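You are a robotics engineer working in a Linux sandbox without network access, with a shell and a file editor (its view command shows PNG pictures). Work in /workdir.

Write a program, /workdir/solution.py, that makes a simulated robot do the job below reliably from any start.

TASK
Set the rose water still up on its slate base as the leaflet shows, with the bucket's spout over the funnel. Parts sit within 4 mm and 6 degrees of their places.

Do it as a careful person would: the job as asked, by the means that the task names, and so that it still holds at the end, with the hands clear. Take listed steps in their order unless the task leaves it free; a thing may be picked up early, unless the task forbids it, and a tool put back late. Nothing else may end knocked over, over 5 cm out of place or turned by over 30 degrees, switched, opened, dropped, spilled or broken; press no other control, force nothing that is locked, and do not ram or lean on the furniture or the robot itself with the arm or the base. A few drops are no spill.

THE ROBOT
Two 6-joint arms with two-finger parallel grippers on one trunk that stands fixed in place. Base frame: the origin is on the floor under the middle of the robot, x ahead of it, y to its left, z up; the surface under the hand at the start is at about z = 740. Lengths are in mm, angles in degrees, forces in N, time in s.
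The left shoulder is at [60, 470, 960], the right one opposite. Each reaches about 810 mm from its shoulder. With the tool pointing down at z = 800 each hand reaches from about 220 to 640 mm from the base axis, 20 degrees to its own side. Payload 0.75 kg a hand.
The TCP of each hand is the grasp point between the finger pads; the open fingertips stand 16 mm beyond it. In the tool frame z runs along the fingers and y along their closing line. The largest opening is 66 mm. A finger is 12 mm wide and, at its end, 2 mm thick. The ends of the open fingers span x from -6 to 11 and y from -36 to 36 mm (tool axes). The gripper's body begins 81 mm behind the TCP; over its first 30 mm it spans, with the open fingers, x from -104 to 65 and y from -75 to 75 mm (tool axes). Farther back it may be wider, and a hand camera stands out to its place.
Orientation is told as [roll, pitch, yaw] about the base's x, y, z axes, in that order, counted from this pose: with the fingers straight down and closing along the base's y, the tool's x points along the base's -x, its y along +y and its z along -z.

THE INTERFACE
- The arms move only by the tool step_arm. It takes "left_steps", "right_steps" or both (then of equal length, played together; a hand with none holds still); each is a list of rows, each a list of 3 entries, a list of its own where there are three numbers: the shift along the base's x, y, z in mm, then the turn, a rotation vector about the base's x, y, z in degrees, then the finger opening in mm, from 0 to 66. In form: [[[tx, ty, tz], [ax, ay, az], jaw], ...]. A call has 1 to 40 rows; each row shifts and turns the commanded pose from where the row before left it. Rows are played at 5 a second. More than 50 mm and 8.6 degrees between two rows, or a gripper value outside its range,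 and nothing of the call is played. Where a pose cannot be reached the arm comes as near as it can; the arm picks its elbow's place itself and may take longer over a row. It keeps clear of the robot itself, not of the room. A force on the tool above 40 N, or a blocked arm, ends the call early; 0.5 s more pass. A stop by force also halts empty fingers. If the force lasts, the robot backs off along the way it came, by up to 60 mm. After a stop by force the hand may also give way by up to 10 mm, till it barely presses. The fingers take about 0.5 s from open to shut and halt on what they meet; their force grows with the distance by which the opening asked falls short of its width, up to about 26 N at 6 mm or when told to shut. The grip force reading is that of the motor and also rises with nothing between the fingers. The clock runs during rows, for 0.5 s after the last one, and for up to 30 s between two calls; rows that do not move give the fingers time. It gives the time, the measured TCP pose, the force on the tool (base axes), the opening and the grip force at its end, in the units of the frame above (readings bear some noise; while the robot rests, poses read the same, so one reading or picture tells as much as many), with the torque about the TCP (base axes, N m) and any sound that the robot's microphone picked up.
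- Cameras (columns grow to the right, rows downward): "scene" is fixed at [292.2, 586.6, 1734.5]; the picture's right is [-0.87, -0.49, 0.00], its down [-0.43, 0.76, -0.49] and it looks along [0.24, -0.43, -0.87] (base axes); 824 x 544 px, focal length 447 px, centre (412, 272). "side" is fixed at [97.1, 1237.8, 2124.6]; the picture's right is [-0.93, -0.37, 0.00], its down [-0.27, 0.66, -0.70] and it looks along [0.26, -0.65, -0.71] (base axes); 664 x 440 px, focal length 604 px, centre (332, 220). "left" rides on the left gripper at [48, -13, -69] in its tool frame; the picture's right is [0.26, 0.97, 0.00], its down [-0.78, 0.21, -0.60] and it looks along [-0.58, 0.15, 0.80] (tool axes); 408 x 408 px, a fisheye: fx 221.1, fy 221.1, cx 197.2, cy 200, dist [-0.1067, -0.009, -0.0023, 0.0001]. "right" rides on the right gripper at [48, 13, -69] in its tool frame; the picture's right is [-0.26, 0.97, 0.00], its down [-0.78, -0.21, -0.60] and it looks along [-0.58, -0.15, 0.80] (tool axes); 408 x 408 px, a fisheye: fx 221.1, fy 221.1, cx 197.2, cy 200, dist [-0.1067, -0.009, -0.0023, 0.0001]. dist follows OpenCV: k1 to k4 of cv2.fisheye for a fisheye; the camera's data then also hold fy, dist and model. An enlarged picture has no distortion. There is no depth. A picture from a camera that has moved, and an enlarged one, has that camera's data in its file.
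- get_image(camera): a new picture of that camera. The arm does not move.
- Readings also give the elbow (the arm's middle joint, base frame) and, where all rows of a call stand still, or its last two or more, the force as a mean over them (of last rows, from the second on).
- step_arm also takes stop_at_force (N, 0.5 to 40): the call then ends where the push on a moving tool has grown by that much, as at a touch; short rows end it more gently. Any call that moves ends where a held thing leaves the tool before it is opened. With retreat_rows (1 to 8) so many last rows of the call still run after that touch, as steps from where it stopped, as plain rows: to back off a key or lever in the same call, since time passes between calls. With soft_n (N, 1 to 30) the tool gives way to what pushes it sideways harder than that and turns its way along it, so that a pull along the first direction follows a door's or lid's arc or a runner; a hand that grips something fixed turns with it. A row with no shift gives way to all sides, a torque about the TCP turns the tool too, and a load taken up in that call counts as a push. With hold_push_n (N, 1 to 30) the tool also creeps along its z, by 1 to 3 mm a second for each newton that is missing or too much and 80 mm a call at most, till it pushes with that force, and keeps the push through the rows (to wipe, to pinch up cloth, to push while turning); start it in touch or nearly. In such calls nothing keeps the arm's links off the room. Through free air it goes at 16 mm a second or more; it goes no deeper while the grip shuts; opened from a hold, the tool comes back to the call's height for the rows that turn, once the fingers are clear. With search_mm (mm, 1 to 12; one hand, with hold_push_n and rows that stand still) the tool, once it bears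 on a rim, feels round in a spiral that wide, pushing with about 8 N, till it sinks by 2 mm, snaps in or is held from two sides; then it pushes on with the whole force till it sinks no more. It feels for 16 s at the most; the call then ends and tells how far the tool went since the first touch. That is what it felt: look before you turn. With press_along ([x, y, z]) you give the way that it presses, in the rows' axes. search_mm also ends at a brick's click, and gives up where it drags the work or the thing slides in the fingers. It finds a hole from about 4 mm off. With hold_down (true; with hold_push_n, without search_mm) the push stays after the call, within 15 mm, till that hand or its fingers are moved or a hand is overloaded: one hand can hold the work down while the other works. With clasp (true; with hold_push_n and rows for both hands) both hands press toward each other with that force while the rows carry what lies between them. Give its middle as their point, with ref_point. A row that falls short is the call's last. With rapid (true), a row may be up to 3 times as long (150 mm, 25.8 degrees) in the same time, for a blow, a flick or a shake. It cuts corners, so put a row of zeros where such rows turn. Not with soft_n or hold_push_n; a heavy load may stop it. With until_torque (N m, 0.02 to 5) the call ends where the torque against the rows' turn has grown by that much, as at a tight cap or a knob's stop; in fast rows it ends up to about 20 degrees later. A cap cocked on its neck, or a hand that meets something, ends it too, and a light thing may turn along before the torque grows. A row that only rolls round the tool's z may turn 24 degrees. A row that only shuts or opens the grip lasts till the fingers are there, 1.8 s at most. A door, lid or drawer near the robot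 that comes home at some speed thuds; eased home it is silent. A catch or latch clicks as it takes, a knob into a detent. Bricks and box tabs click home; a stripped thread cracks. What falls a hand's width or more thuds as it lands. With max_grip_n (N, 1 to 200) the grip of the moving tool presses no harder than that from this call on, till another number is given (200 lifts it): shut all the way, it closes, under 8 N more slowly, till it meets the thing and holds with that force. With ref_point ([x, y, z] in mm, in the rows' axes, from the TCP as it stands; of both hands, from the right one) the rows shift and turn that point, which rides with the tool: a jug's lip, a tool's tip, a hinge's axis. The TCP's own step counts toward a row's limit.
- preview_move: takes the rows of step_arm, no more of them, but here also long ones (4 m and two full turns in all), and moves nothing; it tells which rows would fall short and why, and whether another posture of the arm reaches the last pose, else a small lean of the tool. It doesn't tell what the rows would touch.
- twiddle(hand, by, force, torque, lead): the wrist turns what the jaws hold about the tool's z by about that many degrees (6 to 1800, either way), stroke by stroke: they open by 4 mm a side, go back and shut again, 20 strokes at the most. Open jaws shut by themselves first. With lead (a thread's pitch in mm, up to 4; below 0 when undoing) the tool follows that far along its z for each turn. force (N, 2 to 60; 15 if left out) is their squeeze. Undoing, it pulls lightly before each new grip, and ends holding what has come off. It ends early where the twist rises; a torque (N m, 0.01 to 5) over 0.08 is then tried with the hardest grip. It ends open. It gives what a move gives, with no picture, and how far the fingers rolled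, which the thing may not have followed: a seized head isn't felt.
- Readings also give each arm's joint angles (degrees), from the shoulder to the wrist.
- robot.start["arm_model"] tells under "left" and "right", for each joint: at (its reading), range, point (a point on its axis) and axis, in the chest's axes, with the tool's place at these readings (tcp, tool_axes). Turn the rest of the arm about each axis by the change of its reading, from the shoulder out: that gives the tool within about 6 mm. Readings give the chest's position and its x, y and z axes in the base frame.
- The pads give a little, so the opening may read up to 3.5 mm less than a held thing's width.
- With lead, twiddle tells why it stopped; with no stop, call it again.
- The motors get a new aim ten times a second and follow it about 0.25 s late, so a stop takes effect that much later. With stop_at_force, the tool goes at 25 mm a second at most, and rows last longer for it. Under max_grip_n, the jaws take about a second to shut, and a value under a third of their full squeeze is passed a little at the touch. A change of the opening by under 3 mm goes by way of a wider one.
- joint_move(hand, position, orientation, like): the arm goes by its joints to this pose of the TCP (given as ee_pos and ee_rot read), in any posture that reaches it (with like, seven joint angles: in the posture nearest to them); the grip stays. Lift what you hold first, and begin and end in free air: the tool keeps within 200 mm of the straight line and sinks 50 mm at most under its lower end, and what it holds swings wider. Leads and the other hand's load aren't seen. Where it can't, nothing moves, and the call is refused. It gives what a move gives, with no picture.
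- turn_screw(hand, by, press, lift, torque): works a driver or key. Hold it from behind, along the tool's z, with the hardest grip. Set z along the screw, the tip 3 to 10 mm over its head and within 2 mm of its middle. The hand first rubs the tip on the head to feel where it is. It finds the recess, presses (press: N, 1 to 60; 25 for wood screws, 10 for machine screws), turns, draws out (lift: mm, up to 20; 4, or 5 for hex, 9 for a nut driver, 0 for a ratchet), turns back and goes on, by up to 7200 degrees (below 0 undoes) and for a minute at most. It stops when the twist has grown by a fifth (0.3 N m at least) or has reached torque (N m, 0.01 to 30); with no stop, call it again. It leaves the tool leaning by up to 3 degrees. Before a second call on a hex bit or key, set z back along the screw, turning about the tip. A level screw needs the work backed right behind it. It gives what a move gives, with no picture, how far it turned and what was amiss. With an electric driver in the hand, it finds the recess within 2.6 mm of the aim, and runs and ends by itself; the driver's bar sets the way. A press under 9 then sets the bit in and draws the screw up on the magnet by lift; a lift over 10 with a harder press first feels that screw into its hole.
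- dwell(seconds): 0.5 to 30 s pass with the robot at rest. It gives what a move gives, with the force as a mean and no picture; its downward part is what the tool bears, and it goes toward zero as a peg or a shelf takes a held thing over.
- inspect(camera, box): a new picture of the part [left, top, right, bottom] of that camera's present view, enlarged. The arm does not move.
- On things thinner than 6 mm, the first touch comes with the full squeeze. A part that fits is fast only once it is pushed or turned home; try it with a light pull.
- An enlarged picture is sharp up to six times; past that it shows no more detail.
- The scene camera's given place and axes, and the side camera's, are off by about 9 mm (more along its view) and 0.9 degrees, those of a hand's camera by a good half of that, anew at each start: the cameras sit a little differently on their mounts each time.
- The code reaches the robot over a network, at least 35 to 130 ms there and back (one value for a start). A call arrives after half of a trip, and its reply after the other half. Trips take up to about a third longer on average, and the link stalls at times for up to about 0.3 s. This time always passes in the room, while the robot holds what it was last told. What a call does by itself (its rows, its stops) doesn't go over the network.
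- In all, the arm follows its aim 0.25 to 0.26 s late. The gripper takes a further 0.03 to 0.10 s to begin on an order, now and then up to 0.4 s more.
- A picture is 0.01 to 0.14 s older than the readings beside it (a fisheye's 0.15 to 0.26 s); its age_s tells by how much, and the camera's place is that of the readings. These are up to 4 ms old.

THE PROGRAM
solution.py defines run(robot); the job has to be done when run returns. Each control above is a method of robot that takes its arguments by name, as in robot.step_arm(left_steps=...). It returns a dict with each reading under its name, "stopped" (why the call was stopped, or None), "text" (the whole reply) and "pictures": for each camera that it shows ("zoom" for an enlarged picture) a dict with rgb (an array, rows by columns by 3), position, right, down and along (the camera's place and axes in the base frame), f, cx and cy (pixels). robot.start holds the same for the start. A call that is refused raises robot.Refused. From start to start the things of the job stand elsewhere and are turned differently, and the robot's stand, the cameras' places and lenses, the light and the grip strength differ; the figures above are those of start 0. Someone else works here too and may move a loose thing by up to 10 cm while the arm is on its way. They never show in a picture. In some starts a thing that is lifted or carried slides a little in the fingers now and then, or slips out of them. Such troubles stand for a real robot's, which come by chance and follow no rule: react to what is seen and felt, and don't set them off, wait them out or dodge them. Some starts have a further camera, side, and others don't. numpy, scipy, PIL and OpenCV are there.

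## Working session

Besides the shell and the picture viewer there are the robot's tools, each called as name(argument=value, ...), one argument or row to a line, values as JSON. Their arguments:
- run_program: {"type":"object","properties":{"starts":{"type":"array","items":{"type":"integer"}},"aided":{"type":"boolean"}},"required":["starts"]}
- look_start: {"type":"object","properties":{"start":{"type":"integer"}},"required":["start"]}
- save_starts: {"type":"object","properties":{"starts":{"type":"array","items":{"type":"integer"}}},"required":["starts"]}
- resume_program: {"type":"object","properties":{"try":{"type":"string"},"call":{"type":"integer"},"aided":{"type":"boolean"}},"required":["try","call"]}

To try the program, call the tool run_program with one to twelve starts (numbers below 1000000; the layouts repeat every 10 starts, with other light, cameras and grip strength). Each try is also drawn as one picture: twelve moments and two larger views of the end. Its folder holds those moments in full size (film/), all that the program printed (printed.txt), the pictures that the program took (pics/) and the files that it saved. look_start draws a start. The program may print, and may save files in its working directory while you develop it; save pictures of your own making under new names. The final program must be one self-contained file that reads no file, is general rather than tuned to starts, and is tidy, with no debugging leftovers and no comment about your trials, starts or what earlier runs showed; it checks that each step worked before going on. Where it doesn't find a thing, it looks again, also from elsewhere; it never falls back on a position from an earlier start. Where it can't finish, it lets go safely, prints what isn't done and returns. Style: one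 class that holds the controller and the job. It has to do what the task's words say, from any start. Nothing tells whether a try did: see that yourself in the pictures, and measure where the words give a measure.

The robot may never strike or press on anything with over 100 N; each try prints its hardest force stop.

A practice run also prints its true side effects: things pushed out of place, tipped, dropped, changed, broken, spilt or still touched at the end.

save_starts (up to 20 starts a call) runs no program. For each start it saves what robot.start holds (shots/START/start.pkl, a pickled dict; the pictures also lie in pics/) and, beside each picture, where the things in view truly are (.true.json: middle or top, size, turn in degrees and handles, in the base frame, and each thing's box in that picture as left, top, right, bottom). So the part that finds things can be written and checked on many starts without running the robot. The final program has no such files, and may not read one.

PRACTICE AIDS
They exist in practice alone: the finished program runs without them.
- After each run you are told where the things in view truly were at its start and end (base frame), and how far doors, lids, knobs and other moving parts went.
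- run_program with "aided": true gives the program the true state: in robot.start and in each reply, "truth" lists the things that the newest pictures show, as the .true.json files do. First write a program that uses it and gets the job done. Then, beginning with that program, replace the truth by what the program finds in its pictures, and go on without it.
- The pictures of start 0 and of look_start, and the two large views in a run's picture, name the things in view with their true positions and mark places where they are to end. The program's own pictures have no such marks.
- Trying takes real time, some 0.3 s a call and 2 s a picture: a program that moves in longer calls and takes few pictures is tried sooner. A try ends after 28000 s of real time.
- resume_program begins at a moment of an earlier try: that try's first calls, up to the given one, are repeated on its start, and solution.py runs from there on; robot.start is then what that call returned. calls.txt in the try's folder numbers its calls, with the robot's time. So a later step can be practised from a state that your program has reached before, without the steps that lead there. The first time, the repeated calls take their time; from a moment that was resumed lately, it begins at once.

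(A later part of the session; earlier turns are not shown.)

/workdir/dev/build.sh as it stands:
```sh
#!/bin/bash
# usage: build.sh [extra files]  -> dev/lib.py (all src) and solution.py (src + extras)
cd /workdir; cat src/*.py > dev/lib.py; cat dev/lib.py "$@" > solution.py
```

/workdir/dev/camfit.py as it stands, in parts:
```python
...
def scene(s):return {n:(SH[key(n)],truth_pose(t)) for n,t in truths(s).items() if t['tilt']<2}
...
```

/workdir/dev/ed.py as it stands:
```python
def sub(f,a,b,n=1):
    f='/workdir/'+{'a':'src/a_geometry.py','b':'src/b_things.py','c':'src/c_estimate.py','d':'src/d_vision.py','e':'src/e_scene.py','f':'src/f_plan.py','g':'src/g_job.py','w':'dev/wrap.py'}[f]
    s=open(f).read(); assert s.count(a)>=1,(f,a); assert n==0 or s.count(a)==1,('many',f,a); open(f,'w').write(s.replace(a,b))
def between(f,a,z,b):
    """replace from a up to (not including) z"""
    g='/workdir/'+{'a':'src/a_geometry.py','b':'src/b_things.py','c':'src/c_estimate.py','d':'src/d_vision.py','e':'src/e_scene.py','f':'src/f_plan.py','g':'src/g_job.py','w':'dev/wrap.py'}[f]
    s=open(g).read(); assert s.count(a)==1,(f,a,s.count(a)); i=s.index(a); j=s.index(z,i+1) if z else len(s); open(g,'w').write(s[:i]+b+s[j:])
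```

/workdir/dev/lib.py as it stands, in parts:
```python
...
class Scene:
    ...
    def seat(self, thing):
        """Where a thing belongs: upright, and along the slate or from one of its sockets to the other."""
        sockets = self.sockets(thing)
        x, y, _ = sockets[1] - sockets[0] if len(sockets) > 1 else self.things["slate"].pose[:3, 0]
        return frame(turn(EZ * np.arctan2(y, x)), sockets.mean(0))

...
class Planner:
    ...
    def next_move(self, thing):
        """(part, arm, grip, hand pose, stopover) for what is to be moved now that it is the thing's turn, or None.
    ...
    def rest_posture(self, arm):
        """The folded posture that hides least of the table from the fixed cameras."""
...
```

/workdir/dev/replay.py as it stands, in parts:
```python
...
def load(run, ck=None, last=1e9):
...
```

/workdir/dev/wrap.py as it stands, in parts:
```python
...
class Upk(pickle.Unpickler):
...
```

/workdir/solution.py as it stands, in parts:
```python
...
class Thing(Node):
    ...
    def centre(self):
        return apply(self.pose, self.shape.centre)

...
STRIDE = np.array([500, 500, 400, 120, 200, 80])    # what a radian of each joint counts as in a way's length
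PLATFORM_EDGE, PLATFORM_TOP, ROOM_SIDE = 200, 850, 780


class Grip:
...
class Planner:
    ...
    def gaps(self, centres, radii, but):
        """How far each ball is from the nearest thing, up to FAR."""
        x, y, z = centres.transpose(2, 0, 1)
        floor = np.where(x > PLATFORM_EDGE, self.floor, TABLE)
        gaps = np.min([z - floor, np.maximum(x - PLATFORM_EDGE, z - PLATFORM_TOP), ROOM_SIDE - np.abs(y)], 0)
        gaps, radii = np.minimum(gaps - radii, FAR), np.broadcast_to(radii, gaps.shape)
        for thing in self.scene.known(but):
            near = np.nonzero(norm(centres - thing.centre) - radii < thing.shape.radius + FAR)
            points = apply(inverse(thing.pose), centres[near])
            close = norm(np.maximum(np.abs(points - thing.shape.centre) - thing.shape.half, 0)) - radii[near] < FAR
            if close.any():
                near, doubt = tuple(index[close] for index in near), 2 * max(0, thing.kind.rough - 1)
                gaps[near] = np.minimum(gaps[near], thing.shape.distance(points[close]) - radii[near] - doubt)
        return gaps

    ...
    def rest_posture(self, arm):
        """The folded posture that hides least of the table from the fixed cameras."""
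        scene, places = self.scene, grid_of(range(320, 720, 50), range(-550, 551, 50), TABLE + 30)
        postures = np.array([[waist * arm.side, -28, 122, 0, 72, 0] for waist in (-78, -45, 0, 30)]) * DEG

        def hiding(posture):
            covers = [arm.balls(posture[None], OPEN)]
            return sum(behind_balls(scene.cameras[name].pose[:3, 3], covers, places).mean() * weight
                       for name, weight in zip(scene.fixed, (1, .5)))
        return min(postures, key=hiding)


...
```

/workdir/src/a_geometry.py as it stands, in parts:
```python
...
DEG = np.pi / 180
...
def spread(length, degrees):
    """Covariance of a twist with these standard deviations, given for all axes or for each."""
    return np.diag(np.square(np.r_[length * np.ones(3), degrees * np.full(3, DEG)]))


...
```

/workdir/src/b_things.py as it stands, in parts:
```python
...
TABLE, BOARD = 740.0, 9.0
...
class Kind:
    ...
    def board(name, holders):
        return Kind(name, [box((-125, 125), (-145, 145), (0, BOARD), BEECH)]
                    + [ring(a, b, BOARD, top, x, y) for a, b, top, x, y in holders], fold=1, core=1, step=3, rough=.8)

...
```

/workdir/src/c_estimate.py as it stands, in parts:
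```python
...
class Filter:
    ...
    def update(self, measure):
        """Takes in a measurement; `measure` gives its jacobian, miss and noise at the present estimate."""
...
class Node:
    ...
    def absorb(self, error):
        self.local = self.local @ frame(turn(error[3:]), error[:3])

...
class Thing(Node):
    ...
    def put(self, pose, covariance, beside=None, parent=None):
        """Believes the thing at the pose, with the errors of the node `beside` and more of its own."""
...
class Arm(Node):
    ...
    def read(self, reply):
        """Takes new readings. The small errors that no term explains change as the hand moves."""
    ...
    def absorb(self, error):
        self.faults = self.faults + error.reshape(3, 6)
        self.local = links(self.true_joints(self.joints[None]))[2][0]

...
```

```bash
cd /workdir; cp -r src bak/src_021; cd dev; python - <<'E'
from ed import *
sub('f','''PLATFORM_EDGE, PLATFORM_TOP, ROOM_SIDE = 200, 850, 780
''','''PLATFORM_EDGE, PLATFORM_TOP, ROOM_SIDE = 200, 850, 780
LAMP_SIDE = 440                                     # free width from the cooler board's middle toward the floor lamp
''')
sub('f','''        floor = np.where(x > PLATFORM_EDGE, self.floor, TABLE)
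        gaps = np.min([z - floor, np.maximum(x - PLATFORM_EDGE, z - PLATFORM_TOP), ROOM_SIDE - np.abs(y)], 0)
''','''        floor, board = np.where(x > PLATFORM_EDGE, self.floor, TABLE), self.scene.things["cooler board"]
        gaps = np.min([z - floor, np.maximum(x - PLATFORM_EDGE, z - PLATFORM_TOP), ROOM_SIDE - np.abs(y)], 0)
        if board.known:
            gaps = np.minimum(gaps, np.maximum(PLATFORM_EDGE - x, y - board.centre[1] + LAMP_SIDE))
''')
sub('f','(-78, -45, 0, 30)','(-78, -45, -20, 0)')
E
cd ..; printf '\n\ndef run(robot):\n    StillBuilder(robot).run()\n' > dev/final.py; dev/build.sh dev/final.py; awk 'length>120' solution.py; grep -n "board" src/b_things.py; cat dev/t_rand.py dev/t_lay.py
```

```text
69:    def board(name, holders):
84:        board("boiler board", [(6, 10.5, 17, 18, -109)]),
85:        board("cooler board", [(19, 23, 17, -75, 85), (6, 10.5, 17, -104, -89), (6, 10.5, 17, 16, -89),
# t_rand.py first last : plans whole jobs on random layouts with perfect execution
from replay import *
import time
m,b,r=load('017_start80','burner'); globals().update({k:v for k,v in m.__dict__.items() if not k.startswith('__') and k not in('run','load')})
def layout(seed):
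    g=np.random.default_rng(seed); u=m.Upk(open(f'/workdir/runs/017_start8{seed%10}/ck_burner.pkl','rb')); u.robot=None; d=u.load()[1]; sc,pl=d['scene'],d['planner']
    pl.open=set()
    for t in sc.things.values(): t.tried=[]
    for t in sc.parts: t.known=False
    sl=sc.things['slate']; base=sl.pose
    for _ in range(99):
        p=shift(np.r_[g.uniform(-20,20,2),0])@base@frame(turn(EZ*(g.uniform(-8,8)+180*g.integers(2))*DEG))
        rs=[min(norm(apply(p,EX*x)[:2]-[60,s*470]) for s in(1,-1)) for x in(-92,28,100)]
        if rs[0]<735 and rs[2]<780: sl.put(p,spread(1,1)); break
    for k in g.permutation(14):
        t=sc.parts[k]
        for _ in range(3000):
            xy=np.array([g.uniform(285,780),g.uniform(-170,600) if k<8 else g.uniform(-645,30)])
            if min(norm(xy-[60,s*470]) for s in(1,-1))>735: continue
            rests=t.kind.rests(int(g.random()<.12 or False) * (t.name!='sieve')); rests=rests or t.kind.rests(0)
            if t.name=='pipe': rests=[frame(about('ZX',[g.uniform(0,7),90*DEG]),(0,0,6))] if g.random()<.3 else rests
            p=shift(np.r_[xy,740])@frame(turn(EZ*g.uniform(0,7)))@rests[g.integers(len(rests))]
            P=apply(p,t.kind.skin); h=sc.ground(P)
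            if h.max()>750 or P[:,0].min()<262: continue
            p=shift(EZ*(h.max()-740))@p; P=apply(p,t.kind.skin)
            if all(cdist(P[:,:2],apply(o.pose,o.kind.skin if 'board' not in o.name else o.kind.skin[o.kind.skin[:,2]>10])[:,:2]).min()>(24 if o.kind.on or o is sl else 10 if o.name=='leaflet' else 2) for o in sc.known()) and sc.things['leaflet'].shape.distance(apply(inverse(sc.things['leaflet'].pose),P)).min()>5 and not(abs(apply(inverse(sc.things['leaflet'].pose),P)[:,0]).min()<260 and apply(inverse(sc.things['leaflet'].pose),P)[:,1].max()>20): break
        t.put(p,spread(1,1))
    for a in sc.arms: a.joints=pl.rest_posture(a); a.absorb(np.zeros(18))
    return sc,pl
if __name__=='__main__':
  for seed in (range(int(sys.argv[1]),int(sys.argv[2])) if sys.argv[1]!='-' else map(int,sys.argv[2:])):
    sc,pl=layout(seed); out=[]; t0=time.time()
    for t in sc.parts:
        note=''; c=t.centre.round().astype(int); tilt=np.degrees(np.arccos(min(1,t.pose[2,2])))
        for hop in range(7):
            p=pl.next_move(t)
            if p is None:
                note+='NONE'
                seat=[np.isfinite(pl.rate_goal(grips_for(t.kind,k),t,sc.seat(t),t.kind.depth+HOVER)).any() for k in(False,True)]
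                note+='(seat)' if not any(seat) else ''
                break
            part,p=p[0],p[1:]; note+='<%s>'%part.name[:4] if part is not t else ''
            note+='t'*(p[1].rise>0)
            if p[3] is None: break
            note+='s' if p[3][2,2]>.9 else 'l'; part.put(p[3],spread(1,1))
        else: note+='LOOP'
        if note and note not in('s',): out.append('%s %s'%(t.name[:4],note)+(' %s t%.0f'%(c[:2],tilt) if note!=note.lower() else ''))
        t.put(sc.seat(t),spread(1,1)); t.seated=True
    sl=sc.things['slate'].pose
    print(seed,'%.0fs'%(time.time()-t0),sl[:2,3].astype(int),round(np.degrees(np.arctan2(sl[1,0],sl[0,0]))),', '.join(out),flush=True)
from replay import *
for l in range(10):
    m,b,r=load(f'017_start8{l}','burner'); sc=b.scene
    yaw=lambda t: round(np.degrees(np.arctan2(t.pose[1,0],t.pose[0,0])))
    out=[(t.name[:4],t.pose[:2,3].round().astype(int).tolist(),yaw(t)) for t in sc.known(sc.parts)]
    gaps=[]
    for t in sc.parts:
        if not t.known: continue
        P=m.apply(t.pose,t.kind.skin)[:,:2]
        g=min((m.cdist(P,m.apply(o.pose,o.kind.skin)[:,:2]).min(),o.name) for o in sc.known([t]) if 'board' not in o.name)
        gaps.append((round(g[0]),t.name[:4],g[1][:4]))
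    reach=max(min(m.norm(t.centre[:2]-[60,s*470]) for s in(1,-1)) for t in sc.parts if t.known)
    print(l,out,sorted(gaps)[:4],round(reach))
```

```bash
cd /workdir; cat src/b_things.py; sed -n 60,400p src/a_geometry.py
```

```text
# ---------------------------------------------------------------------- things
# A thing's own frame has its origin under the middle of its foot, z up. Colours are shares of red, green and blue.

TABLE, BOARD = 740.0, 9.0
COPPER, BRASS, GREY = (.52, .30, .18), (.48, .37, .15), (.325, .333, .342)
WALNUT, BEECH, PINK = (.435, .318, .247), (.405, .338, .257), (.43, .27, .32)
AZIMUTHS = 48
SPINS = turns_about_z(np.arange(AZIMUTHS) * 360 / AZIMUTHS)


def ring(inner, outer, low, high, x, y=0, colour=None):
    return Lathe([(inner, low), (outer, low), (outer, high), (inner, high)], colour, x, y)


def upright(height, width):
    """A place to pinch on the thing's own axis: its frame (z along the round piece) and width."""
    return shift((0, 0, height)), width


class Kind:
    """What is known of a thing before it is seen.

    `on` names what it stands in when it is in place, and the point of that where each of its `feet` lies
    then; `depth` is how far it sinks in there. It looks the same after 1/`fold` of a turn about its axis
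    (0: after any turn), and that turn matters to the hand and the job only if it is `keyed`. Its first
    `core` solids, if any, look the same after more turns than that; the others are its detail. It is
    `two_ended` if it looks much the same upside down. Its measures hold to within `rough`.
    """

    def __init__(self, name, solids, grips=(), on=None, depth=0, feet=((0, 0, 0),), fold=0, core=0,
                 keyed=False, two_ended=False, step=1.5, rough=.15, **looks):
        self.name, self.grips, self.on, self.depth, self.feet = name, grips, on, depth, np.array(feet, float)
        self.turns = SPINS[::AZIMUTHS // fold] if keyed else SPINS
        self.fold, self.keyed, self.rough, self.shape = fold, keyed, rough, Shape(solids, step, **looks)
        self.core = Shape(solids[:core], step) if core else self.shape
        self.detail = Shape(solids[core:], step) if core and keyed else None
        self.core_fold = fold if not core else 0 if isinstance(solids[0], Lathe) else 2
        self.flip = frame(turn(EX * np.pi), 2 * self.shape.centre) if two_ended else None
        self.slender = isinstance(solids[0], Tube)
        self.skin = thin_out(self.shape.point, 9)
        self.broad_footed = isinstance(solids[0], Lathe) and solids[0].grid[1, 0, 0] > 10

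    @lru_cache(64)
    def rests(self, level):
        """Poses on a flat: upright (level 0), lying as it can by itself (1), or propped up anyhow (2)."""
        if level and not self.on:
            return []
        tilts = [0] if level == 0 else np.array([22, 45, 68, 90, 115, 180]) * DEG
        if level == 1:
            angles = np.arange(10, 151) * DEG
            heights = np.max((self.core.centre - self.core.point)[:, 1:] @ [np.sin(angles), np.cos(angles)], 0)
            tilts = [angles[k] for k in range(12, len(angles) - 12) if heights[k] <= heights[k - 12:k + 13].min()]
        poses = []
        for tilt in tilts:
            span = 2 * np.pi / (1 if tilt % np.pi else self.core_fold or np.inf)
            step = np.clip(10 / self.core.radius, 6 * DEG, 20 * DEG)
            for yaw in np.linspace(0, span, max(1, round(span / step)), endpoint=False):
                rotation = about("ZX", [yaw, tilt])
                lowest = np.min(self.core.point @ rotation[2])
                if rotation[0] @ self.shape.front <= 0:
                    poses.append(frame(rotation, np.r_[-rotation[:2] @ self.core.centre, -lowest]))
        return poses


def list_kinds():
    """The furniture of the job, then the parts in the leaflet's order."""
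    def board(name, holders):
        return Kind(name, [box((-125, 125), (-145, 145), (0, BOARD), BEECH)]
                    + [ring(a, b, BOARD, top, x, y) for a, b, top, x, y in holders], fold=1, core=1, step=3, rough=.8)

    posts = [box((24.5, 28.6), (-5, 5), (11, 45), None, frame(turn(EZ * k * 60 * DEG))) for k in range(6)]
    bend = np.linspace(0, np.pi / 2, 8)
    leg = [(60, 15)] + list(zip(41.6 + 18.4 * np.cos(bend), 21 + 18.4 * np.sin(bend)))
    tip = [(0, 0), (3.7, 0), (4.9, 1.8), (4.9, 15), (0, 15)]
    along_x, leaning = turn(EY * 90 * DEG), frame(turn(EX * 60 * DEG), (0, 0, 1.5))
    panels = (((-197, 198), (7.5, 268.5)), ((-197, 198), (94, 181.5)), ((-131, -65), (7.5, 268.5)),
              ((1, 67), (94, 268.5)), ((105, 194), (26, 65)))
    return [
        Kind("slate", [box((-150, 150), (-65, 65), (0, 17.7), GREY), ring(29.65, 33.15, 18, 28, -92),
                       ring(19.7, 23.2, 18, 23, -92), ring(22.5, 26, 18, 34, 28, colour=BRASS),
                       ring(22.75, 26.25, 18, 28, 100)], fold=1),
        board("boiler board", [(6, 10.5, 17, 18, -109)]),
        board("cooler board", [(19, 23, 17, -75, 85), (6, 10.5, 17, -104, -89), (6, 10.5, 17, 16, -89),
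                               (6, 10.5, 25, 90, -88)]),
        Kind("leaflet", [box((-206, 206), (3, 185), (0, 3)), box((-206, 206), (0, 300), (-3, 0), GREY, leaning)]
             + [box(xs, ys, (-1, .3), None, leaning) for xs, ys in panels],
             fold=1, step=4, rough=6, clarity=.8, front=leaning[:3, 2]),
        Kind("burner", [Lathe([(0, 0), (17.6, 0), (19, 2), (19, 20), (15, 24), (7.2, 24), (6.2, 22.3), (6.2, 10),
                               (0, 10)], GREY)],
             [upright(17, 38), upright(19.5, 38), upright(12, 38)], {"slate": (-92, 0, 18)}, 5),
        Kind("wick holder", [Lathe([(0, 0), (3.9, 0), (5.4, 2.5), (5.4, 11.2), (8, 11.2), (8, 21.5), (7.4, 22.3),
                                    (3.3, 22.3), (3.3, 25.3), (2.6, 27), (0, 27)], BRASS)],
             [upright(17.5, 16), upright(21, 16)], {"burner": (0, 0, 12.8)}, 11.2, step=.8),
        Kind("stand", [Lathe([(24.5, 0), (27.5, 0), (29, 2), (29, 12), (24.5, 12)]),
                       Lathe([(23.1, 44), (29, 44), (29, 56), (24.5, 56), (23.1, 54)], GREY)] + posts,
             [upright(50, 58)], {"slate": (-92, 0, 18)}, 10, fold=6, two_ended=True, clarity=.8),
        Kind("pot", [Lathe([(0, 0), (21.2, 0), (22.5, 2), (22.5, 11.7), (32, 11.7), (40.8, 19.3), (44, 32.5),
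                            (41.1, 46.8), (33.2, 56.8), (26, 62), (26, 78), (24.7, 78), (23.4, 75.4), (23.4, 62.3),
                            (20, 62.3), (20, 60), (0, 30)], COPPER)],
             [upright(71, 52), upright(75, 52)], {"stand": (0, 0, 44.3)}, 11.7),
        Kind("sieve", [Lathe([(0, 0), (21.9, 0), (22.8, 1.5), (22.8, 3), (3, 3), (3, 16), (6, 16), (6, 25.7),
                              (4.7, 27), (0, 27)], COPPER)],
             [upright(21.5, 12), upright(25, 12)], {"pot": (0, 0, 62)}, 16),
        Kind("column", [Lathe([(21.1, 0), (21.3, 0), (22.5, 2), (22.5, 11.8), (26, 11.8), (26.3, 14), (26.3, 69),
                               (26, 72), (24.7, 72), (23.4, 70), (23.4, 27.5), (21.1, 27.5)], COPPER)],
             [upright(61, 52), upright(42, 52)], {"pot": (0, 0, 66.2)}, 11.8, two_ended=True),
        Kind("basket", [Lathe([(0, 0), (20.6, 0), (22.5, 2.6), (22.5, 28.2), (0, 28.2)], (.37, .315, .315)),
                        Lathe([(0, 28), (3, 28), (3, 47), (6, 47), (6, 56.8), (5.1, 58), (0, 58)])],
             [upright(52.5, 12), upright(56, 12), upright(18, 45)], {"column": (0, 0, 26.2)}, 45.8, clarity=.8),
        Kind("dome", [Lathe([(20, 0), (21.3, 0), (22.5, 1.8), (22.5, 11.9), (26, 11.9), (28.7, 19.2), (29, 27.3),
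                             (25.2, 36.7), (18.4, 42.8), (9.5, 50), (9.5, 62), (7.5, 62), (5.6, 59.6), (5.6, 45),
                             (20, 30)], COPPER)],
             [upright(56.5, 19), upright(60, 19), upright(24, 58)], {"column": (0, 0, 60.1)}, 11.9),
        Kind("bottle", [Lathe([(0, 0), (18.7, 0), (22, 2.4), (22, 60.2), (19.2, 70.2), (8.8, 78.5), (8.8, 92),
                               (6.1, 92), (6.1, 70), (0, 70)]), ring(21, 22.25, 16, 56, 0, colour=PINK)],
             [upright(85.5, 17.6), upright(89.5, 17.6), upright(50, 44)], {"slate": (100, 0, 18)}, 10),
        Kind("funnel", [Lathe([(0, 0), (4, 0), (5.4, 3.3), (5.4, 16.3), (22, 34), (22, 43), (20.4, 43), (20.4, 34.5),
                               (2.7, 17.2), (0, 17.2)], GREY)],
             [upright(38.5, 44)], {"bottle": (0, 0, 72)}, 20),
        Kind("pillar", [Lathe([(0, 0), (20.6, 0), (21.8, 1.8), (21.8, 22.6), (15.9, 33.9), (15.9, 112.4), (26, 124.2),
                               (26, 136), (19.7, 136), (18.3, 134.4), (18.3, 127), (0, 127)], WALNUT)],
             [upright(130, 52), upright(100, 31.8), upright(72, 31.8)], {"slate": (28, 0, 18)}, 16,
             two_ended=True),
        Kind("bucket", [Lathe([(0, 0), (16, 0), (17.5, 2), (17.5, 10.2), (29, 10.2), (29, 78), (29.6, 78.8),
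                               (29.6, 82), (29, 83), (27.1, 83), (27.1, 12), (0, 12)], COPPER),
                        Tube([(34, 19.1), (62.2, 16.35), (69.5, 13.15), (72.2, 6.5)], 3.35),
                        Tube([(28, 19.7), (34, 19.1)], 4.4)],
             [upright(70, 58), upright(48, 58)], {"pillar": (0, 0, 125.3)}, 10.7, fold=1, core=1, keyed=True),
        Kind("coil", [Lathe([(0, 0), (23.6, 0), (25.5, 2.4), (25.5, 3.9), (24.8, 4), (24.8, 57), (21.2, 61),
                             (18.3, 56), (18.3, 5), (0, 5)], COPPER),
                      Lathe([(0, 66.4), (4, 66.4), (9.5, 75.8), (9.5, 93), (7.4, 93), (5.4, 90.2), (5.4, 82),
                             (0, 82)], BRASS)],
             [upright(86, 19), upright(90.5, 19), upright(38, 49.6)], {"bucket": (0, 0, 14.2)}, 68.8,
             clarity=.85, vague=(52, 70)),
        Kind("pipe", [Tube([(-x, z) for x, z in leg] + leg[::-1], 5.9, COPPER),
                      Lathe(tip, x=-60), Lathe(tip, x=60)],
             [(frame(along_x, (0, 0, 39.4)), 12), (shift((-60, 0, 21)), 12), (shift((60, 0, 21)), 12)],
             {"dome": (0, 0, 51), "coil": (0, 0, 82.5)}, 11.5, ((-60, 0, 0), (60, 0, 0)), fold=2, keyed=True),
    ]


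def frame(rotation=None, position=(0, 0, 0)):
    pose = np.eye(4)
    if rotation is not None:
        pose[:3, :3] = rotation
    pose[:3, 3] = position
    return pose


def shift(vector):
    return frame(None, vector)


def inverse(pose):
    return frame(pose[:3, :3].T, -pose[:3, 3] @ pose[:3, :3])


def apply(pose, points):
    return points @ pose[:3, :3].T + pose[:3, 3]


def nudge(pose, twist, pivot):
    """The pose turned by twist[3:] about the pivot and shifted by twist[:3]."""
    rotation = turn(twist[3:])
    return frame(rotation, pivot + twist[:3] - rotation @ pivot) @ pose


def lever(arm):
    """Carries a twist over to a pivot that lies `arm` away from its own."""
    matrix = np.eye(6)
    matrix[:3, 3:] = -skew(arm)
    return matrix


def about(axes, angles):
    """Rotation matrices for turns about the moving axes named, one for each row of angles."""
    return Rotation.from_euler(axes, angles).as_matrix()


def frames(rotations, positions=0):
    poses = np.tile(np.eye(4), (len(rotations), 1, 1))
    poses[:, :3, :3], poses[:, :3, 3] = rotations, positions
    return poses


def twist_between(start, end, pivot):
    """The twist about the pivot that takes one pose to the other."""
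    motion = end @ inverse(start)
    return np.r_[apply(motion, pivot) - pivot, turn_vector(motion[:3, :3])]


def both(rotation):
    """Turns the axes of a twist."""
    return np.kron(np.eye(2), rotation)


def spread(length, degrees):
    """Covariance of a twist with these standard deviations, given for all axes or for each."""
    return np.diag(np.square(np.r_[length * np.ones(3), degrees * np.full(3, DEG)]))


def thin_out(points, cell):
    """One of the points for each cube of this size."""
    return points[np.unique(np.round(points / cell), axis=0, return_index=True)[1]]


def circle(count):
    """Cosines and sines of so many even steps round a circle."""
    angles = np.arange(count) * 2 * np.pi / count
    return np.cos(angles), np.sin(angles)


def grid_of(xs, ys, z):
    return np.stack(np.meshgrid(xs, ys, [z]), -1).reshape(-1, 3).astype(float)


def turns_about_z(degrees):
    return frames(about("Z", np.asarray(degrees)[:, None] * DEG))


# ---------------------------------------------------------------------- solids

class Solid:
    """A body with `grid`, its surface as rows of closed loops, and a signed `distance`."""

    def __init__(self, grid, colour):
        self.grid, self.colour = grid, colour
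        self.centre = (grid.min((0, 1)) + grid.max((0, 1))) / 2
        self.reach = norm(grid - self.centre).max()

    def cuts(self, points, rays, lengths, margin):
        """Which of the rays from the points come nearer to the solid than the margin."""
        offset = self.centre - points
        middle = np.sum(offset * rays, 1)
        half = np.sqrt(np.maximum((self.reach + margin) ** 2 - np.sum(offset ** 2, 1) + middle ** 2, 0))
        first, last = np.maximum(middle - half, .8), np.minimum(middle + half, lengths)
        found = first < last
        if found.any():
            gone = first[found, None] + (last - first)[found, None] * np.linspace(0, 1, 32) ** 1.3
            x, y, z = ((points[found, k, None] + gone * rays[found, k, None]).astype("f4") for k in range(3))
            found[found] = self.distance(x, y, z).min(1) < margin
        return found


class Profile:
    """Distances from a line through points of a plane, negative inside if it is closed, as a table."""

    def __init__(self, corners, closed):
        self.low = corners.min(0).astype("f4") - 8
        u, v = np.meshgrid(*(np.arange(a, b + 8, .25) for a, b in zip(self.low, corners.max(0))), indexing="ij")
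        cells, distance, inside = np.stack([u, v], -1), np.full(u.shape, 1e3), np.zeros(u.shape, bool)
        for a, b in zip(corners, np.roll(corners, -1, 0) if closed else corners[1:]):
            if a[0] or b[0]:
                share = np.clip((cells - a) @ (b - a) / ((b - a) @ (b - a)), 0, 1)
                distance = np.minimum(distance, norm(cells - a - share[..., None] * (b - a)))
            if closed and a[1] != b[1]:
                inside ^= ((a[1] > v) != (b[1] > v)) & (u < a[0] + (v - a[1]) * (b[0] - a[0]) / (b[1] - a[1]))
        self.table = np.where(inside, -distance, distance).astype("f4")

    def distance(self, u, v):
        (rows, columns), u, v = self.table.shape, (u - self.low[0]) * 4, (v - self.low[1]) * 4
        i, j = np.minimum(np.maximum(u, 0), rows - 1), np.minimum(np.maximum(v, 0), columns - 1)
        beyond = np.sqrt((u - i) ** 2 + (v - j) ** 2) / 4
        return self.table.take((i + .5).astype("i4") * columns + (j + .5).astype("i4")) + beyond


class Lathe(Solid):
    """An outline of (radius, height) points turned about an upright axis at x, y."""

    def __init__(self, outline, colour=None, x=0.0, y=0.0):
        corners = np.array(outline, float)
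        rows = corners if corners[0, 0] == 0 else np.vstack([corners, corners[:2]])
        cos, sin = circle(60 if corners[:, 0].max() > 10 else 24)
        super().__init__(np.stack([x + rows[:, :1] * cos, y + rows[:, :1] * sin, rows[:, 1:] + 0 * cos], -1), colour)
        self.x, self.y, self.profile = x, y, Profile(corners, True)

    def distance(self, x, y, z):
        return self.profile.distance(np.sqrt((x - self.x) ** 2 + (y - self.y) ** 2), z)


class Tube(Solid):
    """A round tube along a path of (x, z) points in the plane y = 0."""

    def __init__(self, path, radius, colour=None):
        self.radius, self.profile = radius, Profile(np.array(path, float), False)
        path = np.insert(np.array(path, float), 1, 0, axis=1)
        legs = unit(np.diff(path, axis=0))
        across = cross(EY, unit(np.vstack([legs[:1], legs]) + np.vstack([legs, legs[-1:]])))
        cos, sin = circle(24)
        loops = path[:, None] + radius * (cos[:, None] * across[:, None] + sin[:, None] * EY)
        super().__init__(np.concatenate([0 * loops[:1] + path[0], loops, 0 * loops[:1] + path[-1]]), colour)

    def distance(self, x, y, z):
        return np.sqrt(self.profile.distance(x, z) ** 2 + y ** 2) - self.radius


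class Block(Solid):
    """A convex solid through loops of as many corners each."""

    def __init__(self, loops, colour=None):
        loops = np.array(loops, float)
        if cross(loops[0, 1] - loops[0, 0], loops[0, 2] - loops[0, 1]) @ (loops[-1, 0] - loops[0, 0]) < 0:
            loops = loops[:, ::-1]
        caps = 0 * loops + loops.mean(1, keepdims=True)
        super().__init__(np.concatenate([caps[:1], loops, caps[-1:]]), colour)
        planes = np.unique(ConvexHull(loops.reshape(-1, 3)).equations.round(5), axis=0)
        self.normals, self.heights = planes[:, :3], planes[:, 3:]

    def distance(self, x, y, z):
        return (self.normals @ np.array([x, y, z]) + self.heights).max(0)

    def cuts(self, points, rays, lengths, margin):
        rate = self.normals @ rays.T + 1e-9
        meet = (margin - self.normals @ points.T - self.heights) / rate
        return np.where(rate < 0, meet, .8).max(0) < np.where(rate > 0, meet, lengths).min(0)


def box(xs, ys, zs, colour=None, pose=np.eye(4)):
    loops = [[(xs[i], ys[j], z) for i, j in ((0, 0), (1, 0), (1, 1), (0, 1))] for z in zs]
    return Block(apply(pose, np.array(loops, float)), colour)


def grid_faces(grid):
    """The four corners of each face of a surface grid, and its normal, as long as twice its area."""
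    beside = np.roll(grid, -1, 1)
    corners = np.stack([grid[:-1], beside[:-1], grid[1:], beside[1:]], 2)
    return corners, cross(beside[1:] - grid[:-1], grid[1:] - beside[:-1])


def grid_edges(grid):
    """Both ends of each edge of a surface grid, and the normals of its two faces."""
    beside, normal = np.roll(grid, -1, 1), unit(grid_faces(grid)[1])
    pairs = ((grid[:-1], grid[1:-1]), (grid[1:], beside[1:-1]), (normal, normal[:-1]),
             (np.roll(normal, 1, 1), normal[1:]))
    return [np.concatenate([along.reshape(-1, 3), around.reshape(-1, 3)]) for along, around in pairs]


def evenly(sizes, count):
    """Indices that pick `count` items evenly by their sizes."""
    total = np.cumsum(sizes)
    return np.searchsorted(total, (np.arange(count) + .5) / count * total[-1])


class Shape:
    """A rigid union of solids, with short pieces of all its edges.

    `clarity` is how well those show; between the two heights `vague` they are not to be relied on.
    A shape with a `front` can only be told from that side.
    """

    def __init__(self, solids, step=1.5, clarity=1.0, vague=(0, 0), front=(0, 0, 0)):
        self.solids, self.clarity, self.front = solids, clarity, np.array(front)
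        edges = [grid_edges(solid.grid) for solid in solids]
        start, end, face_a, face_b = (np.concatenate(column) for column in zip(*edges))
        length, bend = norm(end - start), np.sum(face_a * face_b, 1)
        count = np.ceil(length / step).astype(int) * (bend < .9999)
        edge = np.repeat(np.arange(len(count)), count)
        share = (np.arange(len(edge)) - np.repeat(np.cumsum(count) - count, count) + .5) / count[edge]
        self.point = start[edge] + share[:, None] * (end - start)[edge]
        self.piece = (end - start)[edge] / count[edge, None]
        self.faces, self.sharp = np.array([face_a[edge], face_b[edge]], "f4"), bend[edge] < np.cos(28 * DEG)
        self.heights = np.sum(self.faces * self.point, 2).astype("f4")
        self.centre, self.half = (start.min(0) + start.max(0)) / 2, np.ptp(start, axis=0) / 2
        self.radius = norm(start - self.centre).max()
        self.true = (self.point[:, 2] <= vague[0]) | (self.point[:, 2] >= vague[1])

    @cached_property
    def patches(self):
        """For each coloured solid: its colour, points all over it and their normals."""
        found, chance = [], np.random.default_rng(0)
        for solid in self.solids:
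            if solid.colour:
                corners, normals = grid_faces(solid.grid)
                pick = evenly(norm(normals).ravel(), 150)
                points = np.sum(corners.reshape(-1, 4, 3)[pick] * chance.dirichlet([.6] * 4, len(pick))[..., None], 1)
                found.append((np.array(solid.colour), points, unit(normals.reshape(-1, 3)[pick])))
        return found

    def distance(self, points):
        x, y, z = points.T
        return np.min([solid.distance(x, y, z) for solid in self.solids], axis=0)

    def hides(self, points, eye, margin):
        """Which of the lines from the points to the eye come nearer to the shape than the margin."""
        rays, lengths = unit(eye - points), norm(eye - points) - 15
        return np.any([solid.cuts(points, rays, lengths, margin) for solid in self.solids], axis=0)

    def contour(self, eye, count, wanted=None):
        """About `count` wanted edge pieces that show from the eye, which lie on an outline, and the share wanted."""
        a, b = self.faces @ eye.astype("f4") > self.heights
        index = np.flatnonzero(self.true & ((a != b) | (self.sharp & a & b)))
        sizes = norm(cross(self.piece[index], unit(eye - self.point[index]))) * np.where(a != b, 1, .5)[index]
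        kept = sizes * wanted(self.point[index]) if wanted else sizes
        index = index[np.unique(evenly(kept, 2 * count))]
        index = index[~self.hides(self.point[index], eye, -.3)]
        return index, (a != b)[index], kept.sum() / sizes.sum()
```

```bash
cd /workdir; export OMP_NUM_THREADS=1 OPENBLAS_NUM_THREADS=1; cat dev/replay.py; dev/build.sh dev/wrap.py; cd dev; cat > t_lamp.py <<'E'
from replay import *
m,b,r=load('021_start100','burner'); globals().update({k:v for k,v in m.__dict__.items() if not k.startswith('__') and k not in('run','load')})
for l in map(int,sys.argv[1:]):
  for side in (440,2000):
    m.LAMP_SIDE=side
    u=m.Upk(open(f'/workdir/runs/021_start10{l}/ck_bottle.pkl','rb')); u.robot=None; d=u.load()[1]; sc,pl=d['scene'],d['planner']; out=[]
    for a in sc.arms: a.joints=pl.rest_posture(a); a.absorb(np.zeros(18))
    for t in sc.parts[8:]:
        note=''
        for hop in range(7):
            p=pl.next_move(t)
            if p is None: note+='NONE'; break
            part,p=p[0],p[1:]; note+=('<%s>'%part.name[:4] if part is not t else '')+p[0].name[0]+'%d'%round(p[1].tilt/DEG)+'t'*(p[1].rise>0)
            if p[3] is None: break
            note+=','; part.put(p[3],spread(1,1))
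        out.append(t.name[:4]+' '+note); t.put(sc.seat(t),spread(1,1)); t.seated=True
    print(l,side,round(sc.things['cooler board'].centre[1]),sc.things['cooler board'].known,' | '.join(out),flush=True)
E
(timeout 560 python t_lamp.py 0 1 2 3 4 > /tmp/l1 2>&1 &) ; timeout 560 python t_lamp.py 5 6 7 8 9 > /tmp/l2 2>&1; sleep 15; cat /tmp/l1 /tmp/l2
```

```text
"""usage: from replay import *; b, robot = load('011_start39'[, 'pot'])  -> builder + robot that replays recorded replies"""
import sys, os, pickle, glob, types, cv2, numpy as np
class Diverged(BaseException): pass
class Robot:
    class Refused(Exception): pass
    def __init__(s, run, first=0, last=1e9):
        d = f'/workdir/runs/{run}'; s.rec, s.last = {}, last; f = open(d + '/rec.pkl', 'rb'); zs = []
        s.start = pickle.load(open(d + '/start.pkl', 'rb')) if os.path.exists(d + '/start.pkl') else None
        while True:
            try: r = pickle.load(f)
            except EOFError: break
            s.rec[r[0]] = r
            if r[1] == 'inspect': zs.append(r[0])
        files = sorted(glob.glob(d + '/pics/*_zoom.png'), key=lambda p: int(p.split('/')[-1].split('_')[0]))
        s.files = dict(zip(zs, files[-len(zs):])); s.n = first
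    def data(s, n):
        p = dict(s.rec[n][3]['pictures']['zoom']); p['rgb'] = cv2.imread(s.files[n])[:, :, ::-1].copy(); return p
    def __getattr__(s, name):
        def call(**k):
            s.n += 1
            if s.n > s.last or s.n not in s.rec or s.rec[s.n][1] != name or k.get('camera') != s.rec[s.n][2].get('camera'): raise Diverged(s.n, name)
            rep = dict(s.rec[s.n][3])
            if name == 'inspect': rep['pictures'] = {'zoom': s.data(s.n)}
            return rep
        return call
def load(run, ck=None, last=1e9):
    d = f'/tmp/rp_start{run.split("start")[-1]}'; os.makedirs(d + '/ov', exist_ok=True); os.chdir(d)
    m = types.ModuleType('<run_path>'); sys.modules['<run_path>'] = m
    exec(compile(open('/workdir/dev/lib.py').read() + open('/workdir/dev/wrap.py').read(), '/workdir/solution.py', 'exec'), m.__dict__)
    r = Robot(run, 0, last); spy = m.Spy(r)
    if ck:
        u = m.Upk(open(f'/workdir/runs/{run}/ck_{ck}.pkl', 'rb')); u.robot = spy; spy.n, dd = u.load(); r.n = spy.n; b = m.Dev.__new__(m.Dev); b.__dict__ = dd; m.patch(b)
    else: b = m.Dev(spy)
    return m, b, r
0 440 -337 True bott r0 | funn r15 | pill r15 | buck r30 | coil r45 | pipe r-60
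0 2000 -337 True bott r0 | funn r15 | pill r15 | buck r30 | coil r45 | pipe r-60
1 440 -391 True bott r60t | funn r60t | pill r60 | buck r60 | coil r-60 | pipe r120
1 2000 -391 True bott r60t | funn r60t | pill r60 | buck r60 | coil r-60 | pipe r120
2 440 -322 True bott r45 | funn r-45 | pill r45 | buck r60,l45 | coil r60 | pipe r120
2 2000 -322 True bott r45 | funn r-45 | pill r45 | buck r45,l45 | coil r60 | pipe r120
3 440 -439 True bott r30 | funn r0 | pill r-75 | buck r15 | coil r30 | pipe r120
3 2000 -439 True bott r30 | funn r0 | pill r-75 | buck r15 | coil r30 | pipe r120
4 440 -384 True bott r0 | funn r15 | pill r-60 | buck r120,r45,r15 | coil r30 | pipe r105
5 440 -442 True bott r15 | funn r30 | pill r15 | buck r15 | coil r30 | pipe r-90
5 2000 -442 True bott r15 | funn r30 | pill r15 | buck r15 | coil r30 | pipe r-90
6 440 -327 True bott l30 | funn r-60 | pill r30 | buck r30 | coil r45 | pipe r120
6 2000 -327 True bott l30 | funn r-60 | pill r30 | buck r30 | coil r45 | pipe r120
7 440 -361 True bott r-45 | funn l45 | pill r45 | buck r30 | coil r45 | pipe r105
7 2000 -361 True bott r-45 | funn l45 | pill r45 | buck r30 | coil r45 | pipe r105
8 440 -183 True bott r15,l60t | funn r15,l60 | pill r30,l-90 | buck r30,l45 | coil r60,l60 | pipe l-60
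8 2000 -183 True bott r15,l60t | funn r15,l60 | pill r30,l-90 | buck r30,l45 | coil r60,l60 | pipe l-60
9 440 -344 True bott r30 | funn r0 | pill r15 | buck r-15 | coil r30 | pipe r-60
9 2000 -344 True bott r30 | funn r0 | pill r15 | buck r-15 | coil r30 | pipe r-60
```

```bash
cd /workdir; tail -1 /tmp/l1; dev/build.sh dev/final.py; awk 'length>120' solution.py; tail -8 solution.py; python - <<'E'
import ast,re,collections
src=open('/workdir/solution.py').read(); t=ast.parse(src)
words=collections.Counter(re.findall(r'[A-Za-z_]\w*',re.sub(r'""".*?"""|#.*?$','',src,flags=re.S|re.M)))
defs=[n.name for n in ast.walk(t) if isinstance(n,(ast.FunctionDef,ast.ClassDef))]
defs+=[a.asname or a.name for n in ast.walk(t) if isinstance(n,(ast.Import,ast.ImportFrom)) for a in n.names]
defs+=[x.id for n in t.body if isinstance(n,ast.Assign) for x in ast.walk(n.targets[0]) if isinstance(x,ast.Name)]
print('unused',[d for d in defs if words[d]<2])
st={n.attr for n in ast.walk(t) if isinstance(n,ast.Attribute) and isinstance(n.ctx,ast.Store)}; ld={n.attr for n in ast.walk(t) if isinstance(n,ast.Attribute) and isinstance(n.ctx,ast.Load)}
print('attrs never read',st-ld)
for f in ast.walk(t):
    if isinstance(f,ast.FunctionDef):
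        s={n.id for n in ast.walk(f) if isinstance(n,ast.Name) and isinstance(n.ctx,ast.Store)}|{a.arg for a in f.args.args}
        l={n.id for n in ast.walk(f) if isinstance(n,ast.Name) and isinstance(n.ctx,ast.Load)}
        if s-l-{'_','self'}: print(f.name,s-l)
E
grep -n "open(\|print(\|imwrite\|imread\|pickle\|truth\|import os" solution.py; sed -n 1,175p src/c_estimate.py
```

```text
4 2000 -384 True bott r0 | funn r15 | pill r-60 | buck r120,r45,r15 | coil r30 | pipe r105
            with suppress(Trouble):
                self.park(arm)
        missing = [part.name for part in self.scene.parts if not part.seated]
        print("Not in place: " + ", ".join(missing) if missing else "The still is set up.")


def run(robot):
    StillBuilder(robot).run()
unused []
attrs never read {'outline'}
1551:    def is_open(self, thing, moves, plenty=1):
1562:                    if self.is_open(thing, {part: spot}, 3 if part is thing else .5):
1575:            if self.is_open(part, {}):
1581:        for part in later if not self.is_open(thing, {}, .5) else ():
1582:            if norm(part.centre - thing.centre) < 250 and self.is_open(thing, {part: shift(-1000 * EZ)}, .5):
2195:                print(trouble)
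2206:            print(trouble)
2212:        print("Not in place: " + ", ".join(missing) if missing else "The still is set up.")


# ------------------------------------------------------------------ estimation
# Cameras, arms and things are frames in one tree. One Kalman filter holds the errors of them all.

class Filter:
    """The joint covariance of the errors of all its members."""

    def __init__(self):
        self.members, self.covariance = [], np.zeros((0, 0))

    def enrol(self, member, covariance):
        """Takes in a member with `absorb`; gives its slice of the state."""
        first = len(self.covariance)
        self.covariance = block_diag(self.covariance, covariance)
        self.members.append(member)
        return slice(first, len(self.covariance))

    def surprise(self, jacobian, miss, noise):
        """The squared size of a measurement's miss, in standard errors."""
        return miss @ np.linalg.solve(jacobian @ self.covariance @ jacobian.T + noise, miss)

    def update(self, measure):
        """Takes in a measurement; `measure` gives its jacobian, miss and noise at the present estimate."""
        moved = np.zeros(len(self.covariance))
        for _ in range(2):
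            jacobian, miss, noise = measure()
            shared = self.covariance @ jacobian.T
            gain = shared @ np.linalg.inv(jacobian @ shared + noise)
            step = gain @ (miss + jacobian @ moved) - moved
            moved += step
            for member in self.members:
                member.absorb(step[member.slot])
        shrunk = self.covariance - gain @ shared.T
        self.covariance = (shrunk + shrunk.T) / 2

    def redefine(self, slot, rows, noise):
        """From now on the errors in the slot are `rows` times the present state, plus noise."""
        self.covariance[slot] = rows @ self.covariance
        self.covariance[:, slot] = self.covariance @ rows.T
        self.covariance[slot, slot] += noise


class Node:
    """A frame with an uncertain pose in its parent; its error is a twist in its own axes."""

    def __init__(self, belief, parent, local, covariance):
        self.belief, self.parent, self.local = belief, parent, local
        self.slot = belief.enrol(self, covariance)

    @property
    def pose(self):
        return self.parent.pose @ self.local if self.parent else self.local

    def absorb(self, error):
        self.local = self.local @ frame(turn(error[3:]), error[:3])

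    def loosen(self, covariance):
        self.belief.covariance[self.slot, self.slot] += covariance

    def inherited(self, pivot):
        return self.parent.jacobian(pivot) if self.parent else np.zeros((6, len(self.belief.covariance)))

    def own(self, pivot):
        pose = self.pose
        return lever(pivot - pose[:3, 3]) @ both(pose[:3, :3])

    def jacobian(self, pivot):
        """How the filter's errors move this frame, as a twist in base axes about the pivot."""
        rows = self.inherited(pivot)
        rows[:, self.slot] = self.own(pivot)
        return rows


class Thing(Node):
    """A part or a piece of furniture.

    `tried` holds the hand poses at which it has been pinched so far, `hints` the places that looked like it.
    """

    def __init__(self, belief, kind):
        super().__init__(belief, None, np.eye(4), np.eye(6))
        self.kind, self.name, self.shape = kind, kind.name, kind.shape
        self.known = self.seated = self.turn_seen = False
        self.tried, self.hints = [], []

    @property
    def centre(self):
        return apply(self.pose, self.shape.centre)

    def covers(self, points):
        """Which points lie over the slab that a piece of furniture stands on."""
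        x, y, _ = apply(inverse(self.pose), points).T
        return self.shape.solids[0].distance(x, y, np.ones_like(x)) < 0

    def put(self, pose, covariance, beside=None, parent=None):
        """Believes the thing at the pose, with the errors of the node `beside` and more of its own."""
        self.parent, self.known, self.turn_seen = parent, True, False
        self.local = inverse(parent.pose) @ pose if parent else pose
        centre = self.centre
        rows, back = self.inherited(centre), np.linalg.inv(self.own(centre))
        rows = (beside.jacobian(centre) if beside else 0) - rows
        self.belief.redefine(self.slot, back @ rows, back @ covariance @ back.T)

    def hand_to(self, parent, covariance):
        """Leaves the thing where it is and lets it ride with another parent, or with none."""
        pose, centre = self.pose, self.centre
        rows, back = self.jacobian(centre), np.linalg.inv(self.own(centre))
        self.parent, self.local = parent, inverse(parent.pose) @ pose if parent else pose
        self.belief.redefine(self.slot, back @ (rows - self.inherited(centre)), back @ covariance @ back.T)

    def loosen(self, covariance):
        self.hand_to(self.parent, covariance)


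# ------------------------------------------------------------------------ arms
# Joints: waist, shoulder, elbow, forearm roll, wrist pitch, wrist roll, in radians.

DOWN = np.diag([-1.0, 1, -1])
UPPER_ARM, FOREARM, HAND = np.array([60.0, 0, 300]), 300.0, 199.7
LOWEST = np.array([-120, -60, 20, -168, 6, -170]) * DEG
HIGHEST = np.array([120, 70.5, 165, 168, 120, 170]) * DEG
MIDDLE = np.array([0, 10, 90, 0, 60, 0]) * DEG
OPEN, FINGER_BALLS, ARM_BALLS = 66.0, 54, 11


def links(joints):
    """Elbows, wrists and tool poses for rows of joint angles, in the shoulder's frame."""
    upper = about("ZY", joints[:, :2])
    fore = about("ZY", np.c_[joints[:, 0], joints[:, 1] + joints[:, 2]])
    hand = fore @ about("ZYZ", joints[:, 3:])
    elbow = upper @ UPPER_ARM
    wrist = elbow + FOREARM * fore[:, :, 2]
    return elbow, wrist, frames(hand, wrist + HAND * hand[:, :, 2])


def joints_for(tools):
    """Joint angles with elbow and wrist bent forward; out of reach, the elbow reads below its range."""
    wrist = tools[:, :3, 3] - HAND * tools[:, :3, 2]
    waist, out, upper = np.arctan2(wrist[:, 1], wrist[:, 0]), norm(wrist[:, :2]), norm(UPPER_ARM)
    bend = np.arccos(np.clip((norm(wrist) ** 2 - upper ** 2 - FOREARM ** 2) / (2 * upper * FOREARM), -1, 1))
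    lean = np.arctan2(out, wrist[:, 2]) - np.arctan2(FOREARM * np.sin(bend), upper + FOREARM * np.cos(bend))
    crook = np.arctan2(UPPER_ARM[0], UPPER_ARM[2])
    w = about("ZY", np.c_[waist, lean + bend]).transpose(0, 2, 1) @ tools[:, :3, :3]
    return np.c_[waist, lean - crook, bend + crook, np.arctan2(w[:, 1, 2], w[:, 0, 2]),
                 np.arccos(np.clip(w[:, 2, 2], -1, 1)), np.arctan2(w[:, 2, 1], -w[:, 2, 0])]


def in_range(joints, margin=0.0):
    return np.all((joints > LOWEST + margin) & (joints < HIGHEST - margin), axis=-1)


@lru_cache(8)
def finger_shape(opening):
    """The two fingers in the tool's frame."""
    gap = opening / 2 - .17
    cuts = ((16, -1.54, 8.3, 0, 1.5), (-30, -18.96, 17.29, 4.82, 22.05), (-62, -32, 30, 6, 24))
    loops = np.array([[(a, gap + c, z), (b, gap + c, z), (b, gap + d, z), (a, gap + d, z)] for z, a, b, c, d in cuts])
    return Shape([Block(loops[k:k + 2] * [1, side, 1]) for k in (0, 1) for side in (1, -1)])


@lru_cache(16)
def hand_balls(opening, side):
    """Balls (x, y, z, radius) in the tool's frame: FINGER_BALLS over the fingers, then those over the rest."""
    cuts = ((14.8, -2, 8.6, 1.2, 1.2), (10, -4, 9.6, 2.4, 1.9), (4, -6, 10.8, 4.2, 2.9), (-4, -9, 12.2, 6.4, 4.3),
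            (-14, -13, 14.2, 9.2, 6), (-26, -17.5, 16.6, 12.6, 8.2), (-41, -23, 22, 14.5, 9.5),
            (-57, -29, 30, 16, 11), (-70, -22, 22, 17, 12))
    fingers = [(x, sign * (opening / 2 + y), z, r) for z, low, high, y, r in cuts
               for x in np.linspace(low + r, high - r, 3) for sign in (1, -1)]
    rail = [(x, y, -90, 20) for x in (-9, 9) for y in range(-60, 61, 20)]
    housing = [(-80, y, -121, 32) for y in (-16, 16)] + [(-45, 0, -128, 22)]
    lens = [(55, -15 * side, -84, 17), (32, -10 * side, -88, 12)]
    return np.array(fingers + rail + housing + lens + [(0, 0, -122, 38), (0, 0, -152, 42), (0, 0, -190, 48)])
```

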